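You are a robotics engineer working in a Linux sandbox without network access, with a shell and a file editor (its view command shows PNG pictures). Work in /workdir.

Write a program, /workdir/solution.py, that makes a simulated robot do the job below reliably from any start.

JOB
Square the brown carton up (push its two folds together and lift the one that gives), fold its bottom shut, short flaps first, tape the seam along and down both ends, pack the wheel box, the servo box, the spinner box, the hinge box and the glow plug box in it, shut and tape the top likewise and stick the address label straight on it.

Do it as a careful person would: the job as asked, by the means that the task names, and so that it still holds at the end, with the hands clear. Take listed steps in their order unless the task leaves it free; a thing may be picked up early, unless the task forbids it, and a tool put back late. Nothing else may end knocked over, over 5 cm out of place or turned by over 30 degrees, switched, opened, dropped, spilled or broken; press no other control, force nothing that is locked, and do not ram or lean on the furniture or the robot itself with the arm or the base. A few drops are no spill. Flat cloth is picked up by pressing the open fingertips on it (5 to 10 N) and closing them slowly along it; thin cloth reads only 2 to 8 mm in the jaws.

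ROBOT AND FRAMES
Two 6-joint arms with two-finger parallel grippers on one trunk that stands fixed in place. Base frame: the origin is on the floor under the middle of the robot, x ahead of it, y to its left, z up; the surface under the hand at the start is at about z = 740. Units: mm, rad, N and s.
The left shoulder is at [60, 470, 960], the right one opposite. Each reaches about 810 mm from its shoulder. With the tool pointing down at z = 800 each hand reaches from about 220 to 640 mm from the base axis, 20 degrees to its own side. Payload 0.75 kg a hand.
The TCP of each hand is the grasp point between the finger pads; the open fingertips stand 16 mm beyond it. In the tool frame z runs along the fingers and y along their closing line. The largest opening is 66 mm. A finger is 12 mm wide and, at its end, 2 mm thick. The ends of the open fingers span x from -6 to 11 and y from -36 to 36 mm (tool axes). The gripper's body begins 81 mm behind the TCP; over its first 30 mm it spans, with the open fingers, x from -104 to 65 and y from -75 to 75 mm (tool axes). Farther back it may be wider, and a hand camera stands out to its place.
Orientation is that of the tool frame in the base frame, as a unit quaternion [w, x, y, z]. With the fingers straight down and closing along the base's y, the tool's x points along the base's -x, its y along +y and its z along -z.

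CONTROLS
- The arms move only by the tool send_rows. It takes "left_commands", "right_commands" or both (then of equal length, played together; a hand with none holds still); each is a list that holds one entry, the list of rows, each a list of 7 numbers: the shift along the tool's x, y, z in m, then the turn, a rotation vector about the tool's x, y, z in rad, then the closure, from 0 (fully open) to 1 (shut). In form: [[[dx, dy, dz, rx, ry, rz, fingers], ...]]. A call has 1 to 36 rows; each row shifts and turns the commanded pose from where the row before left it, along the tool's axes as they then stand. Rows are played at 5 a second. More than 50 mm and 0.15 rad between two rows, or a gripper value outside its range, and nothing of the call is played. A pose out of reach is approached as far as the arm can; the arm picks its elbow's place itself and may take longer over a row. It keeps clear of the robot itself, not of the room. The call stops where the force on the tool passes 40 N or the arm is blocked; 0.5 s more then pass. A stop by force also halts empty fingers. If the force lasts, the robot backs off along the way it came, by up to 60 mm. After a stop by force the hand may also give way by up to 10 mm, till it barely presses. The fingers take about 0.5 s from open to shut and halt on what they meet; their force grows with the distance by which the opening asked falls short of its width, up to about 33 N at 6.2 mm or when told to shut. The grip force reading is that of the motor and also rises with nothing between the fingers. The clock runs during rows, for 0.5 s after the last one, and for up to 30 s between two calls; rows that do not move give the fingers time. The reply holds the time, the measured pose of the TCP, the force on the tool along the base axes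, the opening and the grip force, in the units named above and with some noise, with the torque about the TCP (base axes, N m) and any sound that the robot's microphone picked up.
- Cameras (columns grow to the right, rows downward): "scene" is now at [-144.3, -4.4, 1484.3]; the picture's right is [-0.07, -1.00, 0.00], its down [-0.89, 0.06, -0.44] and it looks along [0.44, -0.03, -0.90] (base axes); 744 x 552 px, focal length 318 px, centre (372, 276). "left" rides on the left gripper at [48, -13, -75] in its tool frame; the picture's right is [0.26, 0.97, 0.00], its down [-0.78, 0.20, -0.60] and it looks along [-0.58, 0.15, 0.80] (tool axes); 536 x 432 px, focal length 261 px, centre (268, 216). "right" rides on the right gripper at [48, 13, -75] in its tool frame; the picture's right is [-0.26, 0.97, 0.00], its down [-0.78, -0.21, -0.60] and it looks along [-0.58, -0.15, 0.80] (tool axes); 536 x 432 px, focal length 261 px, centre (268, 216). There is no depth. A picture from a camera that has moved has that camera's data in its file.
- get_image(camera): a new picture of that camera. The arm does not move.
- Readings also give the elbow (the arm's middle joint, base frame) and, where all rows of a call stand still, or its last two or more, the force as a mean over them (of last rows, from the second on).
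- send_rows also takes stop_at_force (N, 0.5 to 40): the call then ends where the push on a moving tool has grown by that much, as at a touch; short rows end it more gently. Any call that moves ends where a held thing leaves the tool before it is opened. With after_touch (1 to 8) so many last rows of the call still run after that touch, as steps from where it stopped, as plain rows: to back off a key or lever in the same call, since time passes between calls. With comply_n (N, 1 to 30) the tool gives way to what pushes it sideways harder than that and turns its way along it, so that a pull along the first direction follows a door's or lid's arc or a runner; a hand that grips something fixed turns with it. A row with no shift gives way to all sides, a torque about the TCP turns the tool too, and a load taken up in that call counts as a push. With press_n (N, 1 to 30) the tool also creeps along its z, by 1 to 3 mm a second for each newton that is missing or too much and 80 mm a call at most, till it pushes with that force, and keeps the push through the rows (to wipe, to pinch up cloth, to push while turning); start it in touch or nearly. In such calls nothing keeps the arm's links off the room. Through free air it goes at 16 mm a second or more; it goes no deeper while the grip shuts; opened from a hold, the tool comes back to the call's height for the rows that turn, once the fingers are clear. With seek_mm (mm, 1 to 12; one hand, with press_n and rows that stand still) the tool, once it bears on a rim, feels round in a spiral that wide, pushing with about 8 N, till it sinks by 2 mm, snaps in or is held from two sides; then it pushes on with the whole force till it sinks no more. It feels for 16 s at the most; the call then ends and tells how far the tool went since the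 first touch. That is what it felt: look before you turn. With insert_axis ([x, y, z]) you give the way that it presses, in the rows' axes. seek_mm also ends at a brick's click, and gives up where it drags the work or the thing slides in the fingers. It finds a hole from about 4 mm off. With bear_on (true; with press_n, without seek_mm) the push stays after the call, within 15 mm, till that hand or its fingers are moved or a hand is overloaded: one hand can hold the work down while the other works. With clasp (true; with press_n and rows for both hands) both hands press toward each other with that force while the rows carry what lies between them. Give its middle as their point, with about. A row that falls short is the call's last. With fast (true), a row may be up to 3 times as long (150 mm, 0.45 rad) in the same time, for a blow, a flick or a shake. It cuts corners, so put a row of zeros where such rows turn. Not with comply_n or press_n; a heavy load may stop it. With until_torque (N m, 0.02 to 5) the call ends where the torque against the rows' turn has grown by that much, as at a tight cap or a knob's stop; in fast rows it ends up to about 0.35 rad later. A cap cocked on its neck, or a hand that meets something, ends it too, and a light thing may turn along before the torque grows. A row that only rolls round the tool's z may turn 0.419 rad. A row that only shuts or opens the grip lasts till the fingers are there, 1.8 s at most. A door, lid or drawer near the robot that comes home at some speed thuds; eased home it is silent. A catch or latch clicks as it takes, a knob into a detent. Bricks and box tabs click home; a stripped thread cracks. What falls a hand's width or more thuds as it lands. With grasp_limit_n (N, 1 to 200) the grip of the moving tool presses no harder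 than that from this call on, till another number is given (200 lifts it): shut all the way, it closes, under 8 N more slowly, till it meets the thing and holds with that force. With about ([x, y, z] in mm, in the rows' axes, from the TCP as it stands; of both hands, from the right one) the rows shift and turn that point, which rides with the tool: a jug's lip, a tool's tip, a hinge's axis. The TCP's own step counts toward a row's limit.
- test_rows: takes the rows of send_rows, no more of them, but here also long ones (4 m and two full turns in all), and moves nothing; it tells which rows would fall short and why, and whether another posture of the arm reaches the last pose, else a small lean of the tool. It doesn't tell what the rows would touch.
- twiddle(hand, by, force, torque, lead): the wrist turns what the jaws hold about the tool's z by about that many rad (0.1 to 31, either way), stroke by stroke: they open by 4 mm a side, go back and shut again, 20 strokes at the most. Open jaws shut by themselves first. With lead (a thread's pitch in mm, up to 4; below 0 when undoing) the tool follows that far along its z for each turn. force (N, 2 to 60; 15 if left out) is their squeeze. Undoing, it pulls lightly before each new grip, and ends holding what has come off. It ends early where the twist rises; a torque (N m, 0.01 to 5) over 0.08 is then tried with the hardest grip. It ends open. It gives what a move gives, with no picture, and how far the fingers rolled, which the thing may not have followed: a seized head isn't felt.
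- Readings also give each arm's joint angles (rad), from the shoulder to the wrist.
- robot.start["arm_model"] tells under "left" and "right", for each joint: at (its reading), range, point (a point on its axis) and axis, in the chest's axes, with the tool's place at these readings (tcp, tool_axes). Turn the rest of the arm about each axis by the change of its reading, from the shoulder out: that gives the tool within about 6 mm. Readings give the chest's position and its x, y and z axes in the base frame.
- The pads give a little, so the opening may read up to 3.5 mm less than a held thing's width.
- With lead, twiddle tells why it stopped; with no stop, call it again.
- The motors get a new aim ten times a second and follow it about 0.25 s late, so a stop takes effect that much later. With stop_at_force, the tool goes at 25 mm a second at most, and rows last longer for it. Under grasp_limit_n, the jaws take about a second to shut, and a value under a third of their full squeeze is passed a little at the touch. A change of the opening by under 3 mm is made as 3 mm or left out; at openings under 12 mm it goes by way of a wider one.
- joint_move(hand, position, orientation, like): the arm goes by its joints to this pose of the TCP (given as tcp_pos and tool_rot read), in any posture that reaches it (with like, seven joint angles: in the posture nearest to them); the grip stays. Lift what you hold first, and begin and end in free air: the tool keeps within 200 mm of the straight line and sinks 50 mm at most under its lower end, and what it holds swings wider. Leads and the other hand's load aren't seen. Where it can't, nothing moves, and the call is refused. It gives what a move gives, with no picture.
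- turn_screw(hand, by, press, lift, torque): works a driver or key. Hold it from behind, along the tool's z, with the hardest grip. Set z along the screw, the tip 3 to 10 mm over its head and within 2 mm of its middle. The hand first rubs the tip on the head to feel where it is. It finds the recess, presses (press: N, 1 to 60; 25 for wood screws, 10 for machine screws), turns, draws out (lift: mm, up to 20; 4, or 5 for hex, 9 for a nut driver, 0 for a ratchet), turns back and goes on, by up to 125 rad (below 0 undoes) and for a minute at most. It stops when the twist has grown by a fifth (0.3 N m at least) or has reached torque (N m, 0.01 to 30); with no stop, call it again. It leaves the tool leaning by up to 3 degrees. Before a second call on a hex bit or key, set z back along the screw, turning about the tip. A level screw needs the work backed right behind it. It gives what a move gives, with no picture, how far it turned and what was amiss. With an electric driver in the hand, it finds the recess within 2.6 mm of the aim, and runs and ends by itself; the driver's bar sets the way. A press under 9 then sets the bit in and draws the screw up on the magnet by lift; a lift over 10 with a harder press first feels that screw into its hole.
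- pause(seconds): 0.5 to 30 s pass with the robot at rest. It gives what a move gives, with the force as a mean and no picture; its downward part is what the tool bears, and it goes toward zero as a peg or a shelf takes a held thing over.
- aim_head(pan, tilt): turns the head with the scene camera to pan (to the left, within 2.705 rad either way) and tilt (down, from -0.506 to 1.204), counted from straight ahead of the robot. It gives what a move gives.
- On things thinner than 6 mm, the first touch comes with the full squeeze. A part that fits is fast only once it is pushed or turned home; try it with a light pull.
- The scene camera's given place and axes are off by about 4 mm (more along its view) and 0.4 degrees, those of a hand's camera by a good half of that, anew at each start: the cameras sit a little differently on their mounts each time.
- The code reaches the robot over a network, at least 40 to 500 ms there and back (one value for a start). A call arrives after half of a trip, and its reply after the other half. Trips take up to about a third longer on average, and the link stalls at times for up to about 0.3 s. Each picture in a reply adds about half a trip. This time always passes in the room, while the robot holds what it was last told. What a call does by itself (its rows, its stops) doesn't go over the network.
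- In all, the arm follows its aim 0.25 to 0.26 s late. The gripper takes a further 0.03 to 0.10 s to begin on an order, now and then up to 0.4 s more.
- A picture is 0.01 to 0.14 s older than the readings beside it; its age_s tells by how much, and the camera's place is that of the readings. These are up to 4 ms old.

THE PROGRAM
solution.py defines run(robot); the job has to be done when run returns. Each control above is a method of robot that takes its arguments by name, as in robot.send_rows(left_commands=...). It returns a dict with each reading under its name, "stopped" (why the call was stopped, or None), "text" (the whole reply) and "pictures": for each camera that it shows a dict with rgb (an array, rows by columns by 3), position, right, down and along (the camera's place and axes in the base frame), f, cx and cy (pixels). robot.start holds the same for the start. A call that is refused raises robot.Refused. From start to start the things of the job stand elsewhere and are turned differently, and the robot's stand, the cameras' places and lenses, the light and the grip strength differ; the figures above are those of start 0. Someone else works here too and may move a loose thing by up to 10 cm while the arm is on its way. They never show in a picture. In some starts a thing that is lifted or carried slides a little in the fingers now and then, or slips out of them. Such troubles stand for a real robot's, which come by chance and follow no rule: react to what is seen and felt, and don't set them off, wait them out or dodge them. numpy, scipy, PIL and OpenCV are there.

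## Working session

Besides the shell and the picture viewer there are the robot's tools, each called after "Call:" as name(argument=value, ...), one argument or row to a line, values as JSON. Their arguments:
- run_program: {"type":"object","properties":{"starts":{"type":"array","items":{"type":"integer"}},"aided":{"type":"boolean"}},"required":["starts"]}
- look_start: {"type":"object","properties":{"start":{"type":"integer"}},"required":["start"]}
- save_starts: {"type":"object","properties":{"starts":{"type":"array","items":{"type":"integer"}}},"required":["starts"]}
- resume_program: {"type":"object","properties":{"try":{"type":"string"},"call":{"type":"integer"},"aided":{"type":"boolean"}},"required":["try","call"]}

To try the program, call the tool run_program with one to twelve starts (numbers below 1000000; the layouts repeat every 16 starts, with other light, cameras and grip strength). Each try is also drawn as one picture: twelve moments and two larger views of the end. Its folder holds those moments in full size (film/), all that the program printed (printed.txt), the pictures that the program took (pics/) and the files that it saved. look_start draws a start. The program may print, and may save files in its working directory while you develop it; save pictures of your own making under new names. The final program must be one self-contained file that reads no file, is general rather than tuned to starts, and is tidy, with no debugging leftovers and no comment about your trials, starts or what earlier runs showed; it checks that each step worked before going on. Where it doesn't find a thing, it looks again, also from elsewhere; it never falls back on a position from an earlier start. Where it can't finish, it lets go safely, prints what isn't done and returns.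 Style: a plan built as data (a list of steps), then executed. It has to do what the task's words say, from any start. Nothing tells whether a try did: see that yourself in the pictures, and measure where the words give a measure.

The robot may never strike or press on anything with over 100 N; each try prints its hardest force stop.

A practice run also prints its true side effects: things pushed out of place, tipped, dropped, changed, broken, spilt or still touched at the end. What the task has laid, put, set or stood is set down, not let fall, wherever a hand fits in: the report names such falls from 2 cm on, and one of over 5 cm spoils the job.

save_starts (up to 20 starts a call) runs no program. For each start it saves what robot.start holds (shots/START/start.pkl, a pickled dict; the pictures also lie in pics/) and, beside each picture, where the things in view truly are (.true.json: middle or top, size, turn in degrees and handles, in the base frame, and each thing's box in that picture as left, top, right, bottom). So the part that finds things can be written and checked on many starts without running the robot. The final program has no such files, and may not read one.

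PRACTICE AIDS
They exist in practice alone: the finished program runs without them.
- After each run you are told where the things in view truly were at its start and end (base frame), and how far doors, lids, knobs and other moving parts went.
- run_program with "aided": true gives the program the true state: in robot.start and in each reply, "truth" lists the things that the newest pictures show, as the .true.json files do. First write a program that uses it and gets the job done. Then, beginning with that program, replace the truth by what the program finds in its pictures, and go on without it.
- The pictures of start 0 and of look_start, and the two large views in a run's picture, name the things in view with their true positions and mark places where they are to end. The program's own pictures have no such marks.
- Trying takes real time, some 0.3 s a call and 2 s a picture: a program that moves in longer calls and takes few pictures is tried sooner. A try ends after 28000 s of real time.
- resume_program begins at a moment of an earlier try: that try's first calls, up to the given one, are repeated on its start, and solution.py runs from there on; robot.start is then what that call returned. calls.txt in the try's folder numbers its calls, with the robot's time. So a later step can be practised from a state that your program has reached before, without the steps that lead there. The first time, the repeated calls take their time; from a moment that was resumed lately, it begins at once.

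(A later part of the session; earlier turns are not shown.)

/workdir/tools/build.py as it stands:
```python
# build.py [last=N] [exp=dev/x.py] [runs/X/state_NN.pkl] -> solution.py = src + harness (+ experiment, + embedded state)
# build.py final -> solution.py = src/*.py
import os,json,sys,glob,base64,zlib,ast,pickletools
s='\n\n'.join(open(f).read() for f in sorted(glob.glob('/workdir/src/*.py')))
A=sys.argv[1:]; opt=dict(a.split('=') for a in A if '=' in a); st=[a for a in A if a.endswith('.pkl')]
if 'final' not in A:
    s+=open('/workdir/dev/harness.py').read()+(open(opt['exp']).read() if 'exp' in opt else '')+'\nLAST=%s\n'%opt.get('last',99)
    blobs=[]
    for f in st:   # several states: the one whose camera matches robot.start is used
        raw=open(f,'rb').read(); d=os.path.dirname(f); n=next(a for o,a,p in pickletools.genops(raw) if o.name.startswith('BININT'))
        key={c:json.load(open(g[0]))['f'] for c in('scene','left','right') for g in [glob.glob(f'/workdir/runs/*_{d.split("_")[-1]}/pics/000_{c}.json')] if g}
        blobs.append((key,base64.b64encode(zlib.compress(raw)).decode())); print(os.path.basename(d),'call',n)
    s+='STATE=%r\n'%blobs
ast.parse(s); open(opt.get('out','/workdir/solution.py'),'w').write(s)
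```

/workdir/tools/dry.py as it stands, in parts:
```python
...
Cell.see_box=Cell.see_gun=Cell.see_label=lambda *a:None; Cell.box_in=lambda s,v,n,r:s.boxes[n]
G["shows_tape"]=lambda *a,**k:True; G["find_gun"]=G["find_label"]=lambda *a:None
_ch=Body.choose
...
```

```bash
cd /workdir && cat src/40_cell.py src/60_tape.py
```

```text
# ---------------------------------------------------------------- the robot with what it knows of the bench

HEAD_PAN, HEAD_TILT = -0.1, 0.9
FRONT_EDGE, LEFT_EDGE, LEAFLET_FOOT = -170, 595, 145  # in the mat's frame

# From where (x, y, z) a hand's camera looks at which point (x, y) of the mat, y toward the arm's own side, and
# the camera's roll in degrees. They differ so that every joint's zero shows.
OUTLOOKS = [(-110, 150, 290, 30, 50, -160), (-180, 330, 310, -90, 200, -140), (-40, 340, 230, -90, 90, -70),
            (-170, 190, 240, -10, 80, -50), (-130, 190, 280, -40, 190, 50), (-110, 120, 300, -50, 30, 80),
            (-170, 350, 270, 10, 200, 70), (-30, 380, 280, 10, 30, 120)]


class Cell(Body):
    """Looks for the things of the job and remembers where they are."""

    def __init__(self, robot):
        super().__init__(robot)
        self.mounts = {arm: View(robot.start['pictures'][arm.side], arm).mount for arm in self.arms}
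        self.head_errors = np.zeros(6)
        self.greys = {}
        self.doubtful = self.mat = self.carton = self.gun = self.gun_place = self.label = self.label_on_top = None
        self.boxes = {}  # those on the bench: frame and size as they lie
        self.attempt = 0  # how often the present step has failed

    @property
    def taping_place(self):
        """Where the right arm can run the gun over the carton, clear of the leaflet and of the bench's front edge."""
        return vec(np.clip(380, self.mat[0, 3] - 85, self.mat[0, 3] - 20), -92, rad(140))

    @property
    def packing_place(self):
        """Where the left arm can reach all over the carton's floor."""
        x, shoulder = np.clip(355, self.mat[0, 3] - 85, self.mat[0, 3] - 20), self.left.shoulder
        return vec(x, shoulder[1] - np.sqrt(540 ** 2 - (x - shoulder[0]) ** 2), rad(67))

    def leaflet(self, thickness):
        return block((0, -210, 0), (thickness, 210, 320), self.mat @ pose((LEAFLET_FOOT, 20, 0), rot_y(0.42)))

    def surroundings(self):
        known = super().surroundings()
        if self.mat is not None:
            known['leaflet'] = self.leaflet(80)
            known['wall'] = block((275, -1500, 0), (600, 1500, 1500), self.mat)
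            known['side table'] = block((-400, -1400, 0), (300, -660, 110), self.mat)
        if self.carton:
            known['carton'] = self.carton.bounds
        if self.gun is not None and self.right.held != 'tape gun':
            known['gun handle'] = block((-58, -12, -GUN_HEIGHT), (80, 12, 18), self.gun)
            known['gun head'] = block((76, -46, -GUN_HEIGHT), (250, 82, 27), self.gun)
        if self.label is not None:
            known['feeder'] = block(FEEDER[0, 0], FEEDER[0, -1], self.label)
            known['label'] = block(-LABEL_HALF - Z, LABEL_HALF + Z, self.label)
        for name, (frame, lie) in self.boxes.items():
            if name != self.left.held:
                known[name] = block(lie * (-0.5, -0.5, 0), lie * (0.5, 0.5, 1), frame)
        return known

    def look(self, arm=None):
        """A view from an arm's camera, or from the head."""
        camera, self.trail = arm.side if arm else 'scene', []
        picture = self.call('get_image', camera=camera)['pictures'][camera]
        centres, radii = zip(*(each.balls(each.joints) for each in self.arms))
        view = View(picture, arm, (np.vstack(centres), np.concatenate(radii)))
        if self.mat is not None:
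            view.screens = (STAND, self.leaflet(20))
        if not arm:
            view.pose = view.placed(self.head_errors)
            view.doubtful = view.doubtful if self.doubtful is None else self.doubtful
        return view.balance(self.greys[camera]) if camera in self.greys else view

    def camera_at(self, arm, eye, target, roll):
        """The tool pose from which the hand's camera looks at a target."""
        return pose(eye, tool_axes(target - eye, y=heading(roll))) @ inverse(self.mounts[arm])

    def park(self, *arms):
        """Takes empty hands up and to the sides, out of the head's view of the bench."""
        spots = {arm: [pose((330, -arm.sign * 420, 1080), tool_axes(-Z, x=x)) for x in (-X, arm.sign * Y, X)]
                 for arm in arms or self.arms if not arm.held and gap(arm.goal, pose((330, -arm.sign * 420, 1080)))[0] > 5}
        self.visit(spots)

    def hands_are_clear(self):
        return all(not arm.held and min(self.gaps(arm, arm.joints[None], None, self.obstacles(), ()).values()) > 30
                   for arm in self.arms)

    def find(self, name, finder, arm, near):
        """What a finder makes of the head's view; failing that, with the hands out of the way; failing that, of an
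        arm's views from several sides of a point."""
        def views():
            yield self.look()
            self.park()
            yield self.look()
            toward = yaw_of(arm.shoulder - near)
            for turn in (0, 0.8, -0.8):
                eye = near + 130 * heading(toward + turn) + 300 * Z
                if not arm.held and self.visit({arm: [self.camera_at(arm, eye, near, toward + turn + roll)
                                                      for roll in (PI, 2, -2, 0)]}, {arm: FULL_OPENING}):
                    yield self.look(arm)

        for view in views():
            found = finder(view)
            if found is not None:
                return found
        raise Trouble(f'the {name} is not to be seen')

    def see_carton(self, *others):
        """Finds the carton, which is about as it is taken to be, or in one of some other states."""
        self.carton = self.find('carton', lambda view: find_carton(view, (self.carton, *others)),
                                self.right, self.carton.base[:3, 3])
        return self.carton

    def carton_stays(self):
        """Whether the carton is still where it was last seen; if not, it is found again."""
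        seen = self.carton.fitted(self.look())
        distance, angle = gap(seen.frame, self.carton.frame)
        if seen.support > 0.55 and distance < 7 and angle < 0.07:
            return True
        self.park()
        self.see_carton()
        return False

    def box_in(self, view, name, region):
        if self.carton:
            view.doubtful = np.maximum(view.doubtful, view.covered_by(self.carton.shape, 3))
        return find_box(view, name, region, self.mat)

    def see_box(self, name, view=None):
        region = self.mat @ pose((60, 200, 0)), (260, 420)
        self.boxes[name] = (view and self.box_in(view, name, region)) or self.find(
            name, lambda seen: self.box_in(seen, name, region), self.left, apply(self.mat, (0, 380, 0)))

    def see_gun(self):
        def anywhere(view):
            found = (find_gun(view, (self.mat @ pose((60, y, 0)), (230, 170))) for y in (-440, -600, -250, -60))
            return next((frame for frame in found if frame is not None), None)

        self.gun = self.find('tape gun', anywhere, self.right, apply(self.mat, (90, -440, 0)))

    def see_label(self):
        region = self.mat @ pose((120, -320, 0)), (170, 100)
        self.label = self.find('label', lambda view: find_label(view, region), self.right, region[0][:3, 3])

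    def approach(self, action, stays=None, **details):
        """Swings to the start of the best ways and looks whether the thing to be handled (the carton, unless another
        look is given) stays where it was. Plans anew if not. Returns the ways, with their runs brought up to date."""
        for _ in range(3):
            ways, self.trail = self.choose(action, **details), []
            self.swing(ways, dict.fromkeys(ways, action.width))
            if (stays or self.carton_stays)():
                return {arm: way._replace(run=action.make(self, arm, **way.option)) for arm, way in ways.items()}
        raise Trouble(f'the {action.touched[0]} keeps turning up elsewhere')


def survey(cell):
    """Finds the mat and the flat carton, and calibrates the cameras and arms by them."""
    for arm in cell.arms:
        cell.anchor(arm)
    cell.call('aim_head', pan=HEAD_PAN, tilt=HEAD_TILT)
    cell.park()
    scene = cell.look()
    cell.greys['scene'] = bench_grey([scene])
    cell.mat = find_mat(scene.balance(cell.greys['scene']))
    cell.carton = Carton('lying', plan_of(cell.mat), FLAT)
    if cell.carton.sought(scene).support < 0.5:
        raise Trouble('the flat carton is not to be seen')
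    cell.carton = cell.carton.sought(scene)
    views = []
    for x, y, z, to_x, to_y, roll in OUTLOOKS:
        x = max(x, 235 - cell.mat[0, 3])  # nearer than that, a hand would meet its own shoulder
        spots = {arm: [cell.camera_at(arm, apply(cell.mat, (x, -arm.sign * y, z)),
                                      apply(cell.mat, (to_x, -arm.sign * to_y, 0)), -arm.sign * rad(roll))]
                 for arm in cell.arms}
        views += [cell.look(arm) for arm in cell.visit(spots)]
    for arm in cell.arms:
        cell.greys[arm.side] = bench_grey([view for view in views if view.arm is arm])
    views = [scene] + [view.balance(cell.greys[view.arm.side]) for view in views]
    cell.mat, errors, agreeing = calibrate(views, cell.mat, cell.carton.plan)
    if agreeing['scene'] < 80 or min(agreeing[arm.side] for arm in cell.arms) < 400:
        raise Trouble('the cameras do not agree on the mat')
    cell.head_errors = errors['scene']
    for arm in cell.arms:
        arm.errors = errors[arm.side]
    cell.park()


def find_things(cell):
    """Finds the things of the job, and notes what else looks like card to the head."""
    scene = cell.look()
    cell.see_carton()
    for name in BOXES:
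        cell.see_box(name, scene)
    cell.see_gun()
    cell.gun_place = cell.gun
    cell.see_label()
    drawings = (cardlike(scene) > 0.3) & (scene.covered_by(cell.carton.shape, 4) == 0)
    drawings &= scene.covered_by(apply(cell.leaflet(20)[0], SIGNS * cell.leaflet(20)[1])[None]) > 0
    cell.doubtful = np.float32(cv2.dilate(np.uint8(drawings), np.ones((7, 7), np.uint8)))
# ---------------------------------------------------------------- taping

GUN_BALLS = np.array([(-45, 0, 0, 20), (-15, 0, 0, 20), (15, 0, 0, 20), (50, 0, 0, 24), (131, 27, 0, 58),
                      (180, 0, 0, 36), (210, -18, 0, 32), (235, -30, 0, 28)], float)

# The roller's way in the carton's frame: along the seam, height, and the gun's forward lean in degrees.
# It lies inside the carton by as much as the soft arm needs to press the tape on.
TO_THE_FIRST_END = [(-160, 20, 0), (-140, 4, 0), (-134, 11, 0)]
ONTO_THE_TOP = [(-102, 66, 0), (-104, 76, 0), (-104, 76, 0), (-100, 51, 0), (-90, 51, 5), (-75, 51, 10), (-50, 51, 15)]
ALONG_THE_SEAM = [(0, 51, 20), (50, 51, 25), (90, 52, 30), (108, 54, 35), (130, 64, 45), (144, 76, 60), (139, 70, 68)]
TO_THE_SECOND_END = [(134, 55, 68), (128, 55, 68)]
CUTTING = [(112, 8, 55), (122, 8, 40), (135, 8, 32), (165, 8, 32), (190, 24, 20)]
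RETURNING = [(170, 135, 20), (-160, 135, 0)]
SKETCH = TO_THE_FIRST_END[1:2] + ONTO_THE_TOP[::6] + ALONG_THE_SEAM[3::3] + [(100, 8, 68)] + CUTTING[2:] + RETURNING
DRIFTS = (8, 15, 0)  # guesses at how far the leaning gun's weight bends the roller aside, unseen by the motors

# Where the tape has to show.
SEAM_SPOTS = grid(range(-95, 96, 19), [0], LONG_HINGE + CARD)
END_SPOTS = np.array([(LENGTH / 2 + CARD, 0, LONG_HINGE - depth) for depth in (9, 18, 27, 36)])


def gun_at(frame, along, height, lean):
    return frame @ tool_at(vec(along, 0, height), np.column_stack([-Z, -X, Y]) @ rot_z(rad(lean)), ROLLER)


def gun_ready(carton):
    """Where the gun hangs nose down beside the carton."""
    return gun_at(carton.base, -160, 215, 0)


def strip(carton, keys, drift=0):
    """The gun's poses along part of a strip. Low down it leans less, to keep the hand above the robot's stand."""
    return [gun_at(carton.frame @ pose(-drift * lean / 68 * Y), along, height,
                   min(lean, np.interp(carton.frame[2, 3] + height - BENCH, (38, 95), (57, 68))))
            for along, height, lean in keys]


def raising(cell, roll, swivel):
    """The gun's poses as it is tipped up on its nose, so that it does not twist in the fingers, and then lifted.
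    A little roll and swivel at the outset lead the wrist past its limits."""
    end, yaw, nose = gun_ready(cell.carton), yaw_of(cell.gun[:3, 0]), apply(cell.gun, NOSE)
    poses = [tool_at(nose - 54 * share * heading(yaw),
                     rot_z(yaw + share * rad(swivel)) @ rot_y(share * PI / 4) @ rot_x(rad(roll) * (1 - share ** 2)), NOSE)
             for share in np.linspace(0, 1, 4)]
    yaw += rad(swivel)
    first, last, turn = apply(poses[-1], HELD_AT), apply(end, HELD_AT), (yaw_of(end[:3, 2]) - yaw) % (2 * PI)
    outward = (cell.gun[:3, 3] - cell.right.shoulder) * (1, 1, 0)
    too_far = unit(outward) * max(0, norm(outward) - 350)
    for share, dip, rise, drawn_in in ((0, 53, 0.3, 0.6), (0.15, 58, 0.6, 1), (0.3, 65, 0.9, 1), (0.45, 70, 1, 0.7),
                                       (0.6, 75, 1, 0.4), (0.8, 85, 1, 0.2), (1, 90, 1, 0)):
        place = first + (last - first) * (share ** 1.5, share ** 1.5, rise) - drawn_in * too_far
        poses.append(tool_at(place, rot_z(yaw + share * turn) @ rot_y(rad(dip)), HELD_AT))
    return poses


def gun_grasp(tilt):
    return tool_at(HELD_AT - 19 * Z, tool_axes((np.sin(rad(tilt)), 0, -np.cos(rad(tilt))), y=-Y), 17 * Z)


@motion('right', 50, ('gun handle', 'gun head', 'carton'), tilt=(30, 37, 23), roll=(0, 5, 9), swivel=(10, 30))
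def work_with_the_gun(cell, _, tilt, roll, swivel):
    """From where the hand looks at the gun, where it grasps it, how it lifts it, and a sketch of the taping."""
    run = [gun @ gun_grasp(tilt) for gun in raising(cell, roll, swivel) + strip(cell.carton, SKETCH)]
    return [shifted(run[0], cell.gun[:3, :3] @ by) for by in ((-50, -15, 125), (-5, -roll, 60))] + run


def take_gun(cell):
    arm = cell.right

    def gun_stays():
        before = cell.gun
        cell.gun = find_gun(cell.look(arm), (before @ pose(ROLL_MIDDLE), (120, 120)))
        if cell.gun is None:
            cell.gun = before
            cell.see_gun()
        distance, angle = gap(before, cell.gun)
        return distance < 20 and angle < 0.15

    if arm.held:
        cell.put_back(arm)
    cell.see_gun()
    way = cell.approach(work_with_the_gun, gun_stays)[arm]
    cell.move({arm: way.run[1]})
    cell.settle(arm)
    cell.move({arm: way.run[2]}, speed=90, dwell=1)
    cell.pinch('handle', {arm: 22}, 5)
    home = cell.supposing(gun=cell.gun_place).weigh(
        work_with_the_gun._replace(options=choices(tilt=[way.option['tilt']], roll=(0, 5, 9), swivel=(10, 30))))[1]
    arm.hold('tape gun', gun_grasp(way.option['tilt']), GUN_BALLS, (home[arm] if home else way).run[12:0:-1])
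    cell.move({arm: way.run[3:13]}, speed=[100] * 3 + [150] * 7)
    cell.make_sure_of(arm)


def holds_gun(cell):
    """Whether the head sees the gun in the hand, sitting so that it can be worked; notes how it sits there."""
    arm = cell.right
    if not arm.held:
        return False
    view = cell.look()
    view.balls, view.doubtful = [part[:-len(GUN_BALLS)] for part in view.balls], np.zeros_like(view.doubtful)
    gun = find_held_gun(view, arm.at @ inverse(arm.grasp))
    log('   gun', gun is not None and (apply(arm.grasp @ inverse(arm.at) @ gun, ROLLER) - ROLLER, deg(turn_of(arm.grasp @ inverse(arm.at) @ gun))))
    if gun is None:
        return False
    grasp = inverse(gun) @ arm.at
    way_back = [p @ inverse(arm.grasp) @ grasp for p in arm.way_back]
    arm.grasp, arm.way_back = grasp, way_back if arm.ways(way_back) else arm.way_back
    return bool(arm.ways([gun @ grasp for gun in strip(cell.carton, SKETCH)]))


@motion('left', FULL_OPENING, tilt=(50, 42, 34), facing=(1, -1))
def hold_on_both_flaps(cell, _, tilt, facing):
    axes = tool_axes(-Z - np.tan(rad(tilt)) * X, y=facing * Y)
    return [cell.carton.frame @ tool_at(vec(55, 0, z), axes, TIP - 8.5 * facing * X) for z in (112, 87, 26)]


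@motion('left', 0, lean=(0.6, 0.9, 1.2))
def hold_beside_the_seam(cell, _, lean):
    axes = tool_axes((-lean, 1, -1), x=Y)
    return [cell.carton.frame @ tool_at(vec(30, -56, z), axes, TIP - 8.5 * X) for z in (100, 34)]


def tape_seam(cell):
    """The left hand holds the flaps shut while the gun runs up one end, along the seam and down the other end.
    The fingers let the gun twist at little more than the force that the tape needs. So on each end the roller presses
    in by small steps until the tape is heard to take, and keeps pressing further in as it rolls."""
    (left, right), sag = cell.arms, np.zeros(3)

    def roll(keys, speed=35):
        guns = strip(cell.carton, keys, DRIFTS[cell.attempt])
        cell.move({right: [shifted(gun, -sag) @ right.grasp for gun in guns]}, speed)

    def press_on(steps, height, lean):
        girth = right.width
        for along in steps:
            roll([(along, height, lean)])
            if 'rip' in cell.heard or right.width > girth + 0.7:
                break
        return along

    if cell.attempt and not holds_gun(cell):
        take_gun(cell)
        if not holds_gun(cell):
            raise Trouble('the tape gun does not sit well in the hand')
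    holding = cell.approach(hold_on_both_flaps)
    cell.move(legs(holding, 1), speed=50)
    cell.carton = with_flaps(cell.carton, LONG, 90)
    cell.move({right: gun_ready(cell.carton) @ right.grasp})
    roll(TO_THE_FIRST_END[:1], 120)
    cell.settle(right)
    roll(TO_THE_FIRST_END[1:], 70)
    roll([(press_on(range(-112, -79, 4), 11, 0) + 10, 52, 0)] + ONTO_THE_TOP)
    cell.move({left: shifted(left.goal, vec(0, 20, 60))})
    holding = cell.choose(hold_beside_the_seam)
    cell.swing(holding, {left: 0})
    cell.move(legs(holding, 1), speed=50)
    roll(ALONG_THE_SEAM, 45)
    seam = cell.carton.frame[:3, 0]
    sag = apply(right.at @ inverse(right.grasp), ROLLER) - apply(right.goal @ inverse(right.grasp), ROLLER)
    sag -= seam * (sag @ seam)
    roll(TO_THE_SECOND_END, 20)
    roll([(press_on(range(120, 87, -4), 55, 68) - 10, 8, 68)] + CUTTING, [35] * 4 + [60] * 2)
    cell.move(legs(holding, 0, 1))
    cell.park(left)
    roll(RETURNING, 150)
    cell.move({right: gun_ready(cell.carton) @ right.grasp})
    cell.make_sure_of(right)


def shows_tape(view, carton, spots):
    """Whether tape shows, by its redder colour, at those of some spots on the carton that are in view."""
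    on, beside = (np.mean([view.at(apply(carton.frame, spots + y * Y), view.redness) for y in offsets], 0)
                  for offsets in ((-12, -7, 7, 12), (-54, -44, 44, 54)))
    seen = view.sees(apply(carton.frame, spots))
    log('   tape', (on / beside * 100 * seen).astype(int))
    return seen.any() and (on > 1.2 * beside)[seen].all()


def is_taped(cell):
    """Whether the head sees tape all along the seam and down the end that faces it."""
    return shows_tape(carton=cell.see_carton(), view=cell.look(), spots=np.vstack([SEAM_SPOTS, END_SPOTS]))


def hidden_end_is_taped(cell):
    arm, frame = cell.right, cell.carton.frame
    spots = END_SPOTS * (-1, 1, 1)
    target, eyes = apply(frame, spots[1]), apply(frame, [(-250, 70, 130), (-230, 100, 160), (-215, 130, 200)])
    if not cell.visit({arm: [cell.camera_at(arm, eye, target, yaw_of(target - eye) + roll)
                             for eye in eyes for roll in (0, 0.6, -0.6)]}, {arm: FULL_OPENING}):
        raise Trouble("no way is found to look at the carton's hidden end")
    return shows_tape(cell.look(arm), cell.carton, spots)


def mend_tape(cell):
    """Tapes once more, if a first look has found the hidden end bare."""
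    if cell.attempt:
        tape_seam(cell)
        return_gun(cell)


def return_gun(cell):
    if not cell.right.held and not gun_is_back(cell):
        take_gun(cell)
    if cell.right.held:
        holds_gun(cell)
        cell.put_back(cell.right)
    cell.park(cell.right)


def gun_is_back(cell):
    if cell.right.held:
        return False
    cell.see_gun()
    distance, angle = gap(cell.gun_place, cell.gun)
    return distance < 35 and angle < rad(20)
```

```bash
cd /workdir && cat src/70_boxes.py src/90_plan.py
```

```text
# ---------------------------------------------------------------- the boxes

# Where each box goes: along the seam, and on which side of it. The tall ones stay clear of the short flaps' sweep.
SLOTS = {'wheel box': (64, 1), 'servo box': (3, 1), 'spinner box': (8, -1), 'hinge box': (-62, 1),
         'glow plug box': (-62, -1)}


def across(lie, quarter):
    return lie[1 - quarter % 2]


def box_grasp(lie, quarter=0, pitch=17, skew=0, roll=0):
    """The tool's pose in a box's frame: turned by some quarters, pitched about the closing line, and askew."""
    lowest = 3.5 + 8.5 * np.sin(rad(pitch)) + (across(lie, quarter) / 2 + 10) * np.sin(rad(abs(roll)))
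    height = max(lie[2] - 20, lowest)
    ahead = 10 if lie[0] > 80 else (lie[2] - height) / 2 * np.tan(rad(pitch - 17))
    axes = rot_z(rad(skew)) @ rot_x(rad(roll)) @ tool_axes((-np.sin(rad(pitch)), 0, -np.cos(rad(pitch))), x=X)
    return pose(axes=rot_z(quarter * PI / 2)) @ tool_at(vec(-ahead, 0, height), axes, TIP)


@motion('left', 60, quarter=(0, 2))
def grasp_of_a_box(cell, _, name, **grasp):
    """From where the hand looks at a box, where it grasps it, and the box lifted over its neighbours."""
    frame, lie = cell.boxes[name]
    if across(lie, grasp['quarter']) + 7 * bool(grasp.get('skew')) > 59:
        return []
    at = frame @ box_grasp(lie, **grasp)
    return [shifted(at, -85 * at[:3, 2]), shifted(at, -40 * at[:3, 2]), at, shifted(at, 50 * Z)]


@motion('left', 60, quarter=(0, 2, 1, 3), pitch=(17, 30, 40), skew=(0, 18, -18), roll=(0, 14, -14))
def carrying_aside(cell, arm, name, spot, quarter, pitch, skew, roll):
    lie = cell.boxes[name][1]
    run = grasp_of_a_box.make(cell, arm, name, quarter=quarter, pitch=pitch, skew=skew, roll=roll)
    down = spot @ shifted(box_grasp(lie, quarter, pitch), np.sin(rad(abs(roll))) * across(lie, quarter) / 2 * Z)
    return run and run + [shifted(down, 50 * Z), down, shifted(down, -70 * down[:3, 2])]


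def over_the_slot(carton, name):
    along, side = SLOTS[name]
    return carton.base @ pose((0.3 * along, 15, 222), tool_axes(-Z, x=-side * Y))


@motion('left', 50, ('carton', 'bench'))
def lowering_into_the_carton(cell, _, name, lie):
    """Near the carton's ends the box goes down aslant, so that the hand passes the short flaps."""
    along, side = SLOTS[name]
    base, lean = cell.carton.base, np.sign(along) * rad(15) * (abs(along) > 30)
    slot = base @ pose((along, side * (21 if lie[0] > 80 else 35), 7 if lean else 5), rot_z(-side * PI / 2))
    slot = turned(slot, -lean * base[:3, 1], apply(base, (along - np.sign(along) * lie[1] / 2, 0, 7)))
    down = slot @ box_grasp(lie)
    up = Z - np.tan(lean) * base[:3, 0]
    return [over_the_slot(cell.carton, name), shifted(down, 85 * up), shifted(down, 40 * up), down]


def at_box(cell, action, name):
    """A motion as it applies to one box."""
    return action._replace(width=cell.boxes[name][1][1] + 16, touched=(name,))


def can_be_taken(cell, name, frame, options=grasp_of_a_box.options):
    """Whether a box that lies there can be taken beside the open carton: as packing needs it, or by other grasps."""
    packing = Carton('upright', cell.packing_place, flaps=rad([-50, 0, -50, 0]))
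    supposed = cell.supposing(boxes={**cell.boxes, name: (frame, cell.boxes[name][1])},
                              carton=cell.carton if cell.carton.stance == 'upright' else packing)
    return supposed.weigh(at_box(cell, grasp_of_a_box, name)._replace(options=options), name=name)[0] < 13


def pick_box(cell, action, name):
    """Grasps a box in the best way of a motion that begins with its grasp. Returns that way."""
    arm = cell.left

    def box_stays():
        before, lie = cell.boxes[name]
        found = cell.box_in(cell.look(arm), name, (before, (130, 130)))
        if found and np.array_equal(found[1], lie):
            cell.boxes[name] = found
        else:
            cell.see_box(name)
        frame, now = cell.boxes[name]
        turn = wrap(plan_of(frame)[2] - plan_of(before)[2], PI)
        cell.boxes[name] = on_bench(*frame[:2, 3], plan_of(before)[2] + turn), now
        return norm(frame[:2, 3] - before[:2, 3]) < 14 and abs(turn) < 0.2 and np.array_equal(now, lie)

    way = cell.approach(at_box(cell, action, name), box_stays, name=name)[arm]
    width = across(cell.boxes[name][1], way.option['quarter'])
    cell.move({arm: way.run[1]}, widths={arm: width + 20})
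    cell.settle(arm)
    cell.move({arm: way.run[2]}, speed=60, dwell=1)
    cell.pinch(name, {arm: width - 2}, 5)
    frame, lie = cell.boxes[name]
    arm.hold(name, inverse(frame) @ way.run[2], [(0, 0, lie[2] / 2, norm(lie[:2]) / 2)],
             [shifted(way.run[2], 120 * Z), way.run[3], way.run[2], way.run[0]])
    return way


def set_down(cell):
    """Opens the left hand's fingers a little. Returns whether its box was still between them."""
    arm = cell.left
    held = arm.width > arm.girth - 6
    cell.grip({arm: arm.girth + 9})
    arm.hold(None)
    return held


def room_needed(cell, carton):
    """Balls (centres, radii) that cover where the carton will stand, and where the left hand goes to square it up."""
    taping, packing = on_bench(*cell.taping_place), on_bench(*cell.packing_place)
    centres = np.vstack([apply(taping, [(0, 0, 20)]), apply(packing, grid((-55, 0, 55), (-20, 20), 20))])
    radii = vec(160, *[105] * 6)
    if carton.stance == 'lying':
        track = cell.supposing(boxes={}, carton=carton).choose(push_on_the_folds)[cell.left].track
        hand, sizes = cell.left.balls(track, 0)
        edge = apply(carton.base, grid(np.linspace(-110, 110, 9), [(LENGTH + WIDTH) / 2 - 15], 10))
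        centres, radii = np.vstack([centres, edge, *hand]), np.r_[radii, [28] * 9, np.tile(sizes + 8, len(hand))]
    return centres, radii


def keeps_out(lie, frame, room):
    return (box_distance(*block(lie * (-0.5, -0.5, 0), lie * (0.5, 0.5, 1), frame), room[0]) > room[1]).all()


def may_stay(cell, name, room):
    frame, lie = cell.boxes[name]
    return keeps_out(lie, frame, room) and can_be_taken(cell, name, frame, carrying_aside.options)


def free_spots(cell, name, room, count=5):
    """The nearest frames to which a box can be moved."""
    (frame, lie), shoulder = cell.boxes[name], cell.left.shoulder
    places = apply(cell.mat, grid(np.arange(FRONT_EDGE + 45, 160, 22), np.arange(LEFT_EDGE - 45, 200, -22), 10))
    reach = norm((places - shoulder)[:, :2], axis=1)
    gaps = np.min([box_distance(*box, places) for box in cell.obstacles('bench', name).values()], axis=0)
    usable = (reach > 230) & (reach < 540) & (gaps > lie[1] / 2 + 30) & (gaps > lie[0] / 2 + 12)
    effort = norm(places - frame[:3, 3], axis=1) + 3 * np.maximum(0, lie[0] / 2 + 40 - gaps)
    spots = []
    for place in places[usable][np.argsort(effort[usable])]:
        spot = on_bench(*place[:2], plan_of(frame)[2] + yaw_of(place - shoulder) - yaw_of(frame[:3, 3] - shoulder))
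        if (all(gap(spot, other)[0] > 40 for other in spots) and keeps_out(lie, shifted(spot, -12 * Y), room)
                and can_be_taken(cell, name, shifted(spot, -12 * Y))):
            spots.append(spot)
        if len(spots) == count:
            break
    return spots


def move_aside(cell, name, room):
    arm = cell.left
    way = pick_box(cell, carrying_aside._replace(shared=choices(spot=free_spots(cell, name, room))), name)
    cell.move({arm: way.run[3]}, speed=100)
    cell.make_sure_of(arm)
    cell.move({arm: way.run[4:6]}, speed=[150, 60], dwell=1)
    held = set_down(cell)
    cell.move({arm: way.run[6]})
    if not held:
        raise Trouble(f'the {name} has slipped out of the fingers')
    cell.boxes[name] = way.option['spot'], cell.boxes[name][1]


def make_room(cell):
    """Moves aside the boxes that are in the way of the carton or would be out of reach behind it, and the flat carton
    if a hand has no room beside it."""
    nudge = needed_nudge(cell)
    room = room_needed(cell, nudged(cell.carton, **nudge) if nudge else cell.carton)
    for name in sorted(cell.boxes, key=lambda name: cell.boxes[name][0][1, 3]):
        if not may_stay(cell, name, room):
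            move_aside(cell, name, room)
    if nudge:
        nudge_carton(cell, nudge)


def has_room(cell):
    cell.park()
    view = cell.look()
    for name in cell.boxes:
        cell.see_box(name, view)
    if needed_nudge(cell):
        return False
    centres, radii = room_needed(cell, cell.carton)
    return all(may_stay(cell, name, (centres, radii - 8)) for name in cell.boxes)


def pack(cell, name):
    arm = cell.left
    cell.park(cell.right)
    if not arm.held:
        if not can_be_taken(cell, name, cell.boxes[name][0]):
            move_aside(cell, name, room_needed(cell, cell.carton))
        pick_box(cell, grasp_of_a_box, name)
        cell.move({arm: arm.way_back[0]})
        cell.make_sure_of(arm)
    cell.see_carton()
    way = cell.approach(lowering_into_the_carton, name=name, lie=cell.boxes[name][1])[arm]
    cell.make_sure_of(arm)
    cell.move({arm: way.run[1:]}, speed=[150, 120, 50], dwell=1)
    if set_down(cell):
        del cell.boxes[name]
    cell.move({arm: way.run[2::-1]})


def is_packed(cell, name):
    """Whether the fingers have set the box down in the carton, or the hand's camera sees it there.
    If not, it is found again on the bench."""
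    arm = cell.left
    if name in cell.boxes and not arm.held:
        looking = cell.visit({arm: [over_the_slot(cell.carton, name)]}, {arm: FULL_OPENING})
        if looking and lies_inside(cell.look(arm), name, cell.carton):
            del cell.boxes[name]
        else:
            cell.see_box(name)
    return name not in cell.boxes
# ---------------------------------------------------------------- the plan

Step = namedtuple('Step', 'name act check details needed', defaults=[(), True])
TRIES = 3


def closing(end, deepest, hold):
    return [Step(f'fold the short {end} flaps', fold_short_flaps, short_flaps_are_in, (deepest, hold)),
            Step(f'fold the long {end} flaps', fold_long_flaps, long_flaps_are_in),
            Step(f'take the tape gun for the {end}', take_gun, holds_gun),
            Step(f'tape the {end}', tape_seam, is_taped),
            Step(f'put the tape gun back after the {end}', return_gun, gun_is_back, needed=False),
            Step(f"make sure of the {end} tape's hidden end", mend_tape, hidden_end_is_taped)]


PLAN = [Step('survey the bench', survey, lambda cell: cell.head_errors.any()),
        Step('find the things', find_things, lambda cell: cell.doubtful is not None),
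        Step('make room for the carton', make_room, has_room),
        Step('square the carton up', square_up, is_squared),
        Step('stand it bottom up', stand_up, is_stood_up),
        *closing('bottom', 172, 6),
        Step('turn the carton over', turn_over, is_upright),
        Step('spread its long flaps', spread_long_flaps, long_flaps_are_out),
        *(Step(f'pack the {name}', pack, is_packed, (name,)) for name in SLOTS),
        Step('bring the carton back for taping', bring_to_taping, is_at_taping),
        *closing('top', 155, 20),
        Step('take the label', take_label, holds_label),
        Step('stick it on', stick_label, label_is_on),
        Step('take the hands clear', Cell.park, Cell.hands_are_clear)]


def carry_out(cell, step):
    """Does a step and checks it, a few times if need be. Returns what was amiss in the end, or None."""
    for cell.attempt in range(TRIES):
        amiss = 'it has not worked'
        try:
            try:
                step.act(cell, *step.details)
            except Trouble as trouble:
                amiss = str(trouble)
                if isinstance(trouble, Mishap):
                    cell.retrace()
                elif isinstance(trouble, Slip):
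                    cell.withdraw()
            if step.check(cell, *step.details):
                return None
        except Trouble as trouble:
            amiss = str(trouble)
    return amiss


def let_go(cell):
    """Puts back what the hands hold and takes them clear, as far as that can be done."""
    for arm in cell.arms:
        try:
            if arm.held:
                cell.put_back(arm)
            cell.park(arm)
        except Trouble as trouble:
            print(f'The {arm.side} hand could not be taken clear: {trouble}.')


def run(robot):
    cell = Cell(robot)
    for number, step in enumerate(PLAN):
        amiss = carry_out(cell, step)
        if amiss:
            let_go(cell)
            print(f'Could not {step.name}: {amiss}.')
        if amiss and (step.needed or any(arm.held for arm in cell.arms)):
            print('Not done:', '; '.join(step.name for step in PLAN[number:]))
            return
```

```bash
cd /workdir && sed -i 's/^G\["shows_tape"\]=lambda \*a,\*\*k:True; /G["shows_tape"]=lambda *a,**k:True; G["holds_gun"]=lambda *a:True; /' tools/dry.py && grep -n holds_gun tools/dry.py && time tools/dryall
```

```text
28:G["shows_tape"]=lambda *a,**k:True; G["holds_gun"]=lambda *a:True; G["find_gun"]=G["find_label"]=lambda *a:None
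##### 0 mat (365, -185) gun [ 312. -686. 0.2]
 sim 661s cpu 18s
##### 1 mat (415, -85) gun [ 375. -579. 0.2]
25 way work_with_the_label r {side: 1, facing: 1, tilt: 28, swerve: -15} cost 9.6 slack 0.18 q5 0.41 q3 1.34 {}
 sim 609s cpu 14s
##### 2 mat (415, -85) gun [ 362. -543. 0.1]
25 way work_with_the_label r {side: 1, facing: 1, tilt: 28, swerve: -15} cost 9.5 slack 0.18 q5 0.44 q3 1.34 {}
 sim 613s cpu 14s
##### 3 mat (465, -35) gun [ 412. -493. 0.1]
25 way work_with_the_label r {side: 1, facing: 1, tilt: 28, swerve: -15} cost 9.4 slack 0.18 q5 0.40 q3 1.34 {}
 sim 609s cpu 13s
##### 4 mat (465, -135) gun [ 471. -616. 0.1]
 sim 665s cpu 23s
##### 5 mat (415, -135) gun [ 351. -636. 0.1]
25 way work_with_the_label r {side: 1, facing: 1, tilt: 28, swerve: -15} cost 9.7 slack 0.18 q5 0.47 q3 1.34 {}
 sim 618s cpu 14s
##### 6 mat (465, -185) gun [ 447. -647. -0.2]
16 way carrying_aside l {quarter: 0, pitch: 40, skew: 18, roll: -14, spot: ([538., 233., 2.])} cost 11.9 slack 0.12 q5 0.54 q3 0.89 {}
25 way work_with_the_label r {side: 1, facing: 1, tilt: 28, swerve: -15} cost 9.1 slack 0.18 q5 0.38 q3 1.34 {}
 sim 658s cpu 14s
##### 7 mat (415, -35) gun [ 362. -493. 0.1]
25 way work_with_the_label r {side: 1, facing: 1, tilt: 28, swerve: -15} cost 9.6 slack 0.18 q5 0.42 q3 1.34 {}
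 sim 593s cpu 13s
##### 8 mat (415, -35) gun [ 413. -532. 0.1]
25 way work_with_the_label r {side: 1, facing: 1, tilt: 28, swerve: -15} cost 10.0 slack 0.18 q5 0.46 q3 1.34 {}
 sim 640s cpu 28s
##### 9 mat (415, -35) gun [ 384. -546. 0.2]
17 way grasp_of_a_box l {quarter: 2} cost 9.3 slack 0.42 q5 0.71 q3 1.37 {wall: -4}
25 way work_with_the_label r {side: 1, facing: 1, tilt: 28, swerve: -15} cost 9.6 slack 0.18 q5 0.42 q3 1.34 {}
 sim 609s cpu 14s
##### 10 mat (515, -135) gun [ 473. -575. -0.]
2 way push_on_the_folds r {facing: 1, skew: -15, offset: -34} cost 9.6 slack 0.52 q5 0.73 q3 1.84 {label: -2}
3 way push_on_the_folds r {facing: 1, skew: -15, offset: -34} cost 9.6 slack 0.52 q5 0.73 q3 1.84 {label: -2}
4 way lift_by_the_flap r {tilt: 35, lag: 17, swerve: 10, facing: -1} cost 10.4 slack 0.58 q5 0.30 q3 0.87 {}
15 way grasp_of_a_box l {quarter: 0} cost 9.4 slack 0.31 q5 1.24 q3 0.97 {carton: -10}
25 way work_with_the_label r {side: 1, facing: 1, tilt: 28, swerve: -15} cost 12.7 slack 0.08 q5 0.39 q3 0.99 {}
 sim 647s cpu 15s
##### 11 mat (415, -85) gun [ 362. -543. 0.1]
25 way work_with_the_label r {side: 1, facing: 1, tilt: 28, swerve: -15} cost 9.5 slack 0.18 q5 0.44 q3 1.34 {}
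 sim 621s cpu 14s
##### 12 mat (515, -85) gun [ 466. -527. 0.]
16 way carrying_aside l {quarter: 0, pitch: 30, skew: -18, roll: 14, spot: ([588., 377., -2.])} cost 9.9 slack 0.12 q5 0.78 q3 0.82 {}
25 way work_with_the_label r {side: 1, facing: 1, tilt: 28, swerve: -15} cost 13.5 slack 0.08 q5 0.32 q3 0.99 {}
 sim 650s cpu 13s
##### 13 mat (415, -85) gun [ 362. -543. 0.1]
25 way work_with_the_label r {side: 1, facing: 1, tilt: 28, swerve: -15} cost 9.5 slack 0.18 q5 0.44 q3 1.34 {}
 sim 607s cpu 13s
##### 14 mat (515, -35) gun [ 468. -486. 0.1]
25 way work_with_the_label r {side: 1, facing: 1, tilt: 28, swerve: -15} cost 13.6 slack 0.08 q5 0.32 q3 0.99 {}
 sim 605s cpu 12s
##### 15 mat (465, 15) gun [ 412. -443. 0.1]
25 way work_with_the_label r {side: 1, facing: 1, tilt: 28, swerve: -15} cost 9.6 slack 0.18 q5 0.37 q3 1.34 {}
 sim 588s cpu 13s
real	2m4.897s
user	4m7.269s
sys	0m0.798s
```

```bash
cd /workdir && tools/brief 74 38 | tail -70
```

```text
== 0 survey the bench (call 0, 0s, cpu 0)
== 1 find the things (call 29, 42s, cpu 6)
 carton lying [439 -201] az 20 corner 2 [-0 0 -0 0] sup 0.98
== 2 make room for the carton (call 33, 42s, cpu 7)
== 3 square the carton up (call 68, 103s, cpu 13)
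 TEXT 75 [stopped in row 25 (right hand): the force on the tool passed its limit at 40 N (the readings are from after the stop); the commanded pose is now the measured one]
 TROUBLE a move was cut short: stopped in row 25 (right hand): the force on the tool passed its limit at 40 N (the readings are from after the stop); the commanded pose is now the measured one
 carton lying [418 -126] az 20 corner 2 [-0 -0 -0 0] sup 0.99
 CHECK FAILED square the carton up
 carton lying [405 -81] az 19 corner 88 [-1 2 -0 -0] sup 0.89
== 4 stand it bottom up (call 92, 182s, cpu 20)
 carton bottom up [377 -98] az 136 corner 85 [-1 -2 1 -2] sup 0.85
== 5 fold the short bottom flaps (call 101, 204s, cpu 21)
 carton bottom up [378 -95] az 139 corner 86 [-2 91 -2 99] sup 0.93
== 6 fold the long bottom flaps (call 107, 224s, cpu 23)
 carton bottom up [382 -88] az 139 corner 86 [43 91 47 99] sup 0.88
== 7 take the tape gun for the bottom (call 112, 239s, cpu 24)
 gun (array([-0.9, 2 , -6.2]), array([0 , -0.4, -0]))
== 8 tape the bottom (call 125, 266s, cpu 25)
 TEXT 133 [heard: rip, rip]
 TEXT 134 [heard: rip]
 TEXT 140 [heard: rip, rip, rip, rip]
 TEXT 142 [heard: rip, rip]
 TEXT 143 [heard: snap]
 carton bottom up [383 -89] az 139 corner 86 [90 89 89 99] sup 0.87
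 tape [223 220 214 221 218 209 213 214 216 211 217 197 187 191]
== 9 put the tape gun back after the bottom (call 151, 335s, cpu 26)
== 10 make sure of the bottom tapes hidden end (call 158, 355s, cpu 26)
 tape [155 158 149]
== 11 turn the carton over (call 160, 360s, cpu 26)
 carton upright [394 44] az 64 corner 94 [-1 1 0 1] sup 0.90
== 12 spread its long flaps (call 165, 379s, cpu 27)
 carton upright [393 47] az 65 corner 95 [-45 -1 -43 -1] sup 0.91
== 13 pack the wheel box (call 169, 394s, cpu 28)
 carton upright [393 47] az 65 corner 94 [-45 0 -42 1] sup 0.92
== 14 pack the servo box (call 185, 424s, cpu 30)
 carton upright [394 50] az 65 corner 94 [-44 0 -40 -0] sup 0.92
== 15 pack the spinner box (call 199, 446s, cpu 31)
 carton upright [394 51] az 65 corner 94 [-44 0 -40 0] sup 0.94
== 16 pack the hinge box (call 213, 469s, cpu 32)
 TEXT 222 [stopped in row 7 (left hand): the held thing left the tool; the commanded pose is now the measured one]
 TROUBLE a move was cut short: stopped in row 7 (left hand): the held thing left the tool; the commanded pose is now the measured one
 CHECK FAILED pack the hinge box
 TROUBLE the hinge box keeps turning up elsewhere
 CHECK FAILED pack the hinge box
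 TROUBLE the hinge box keeps turning up elsewhere
 CHECK FAILED pack the hinge box
GAVE UP pack the hinge box the hinge box keeps turning up elsewhere
```

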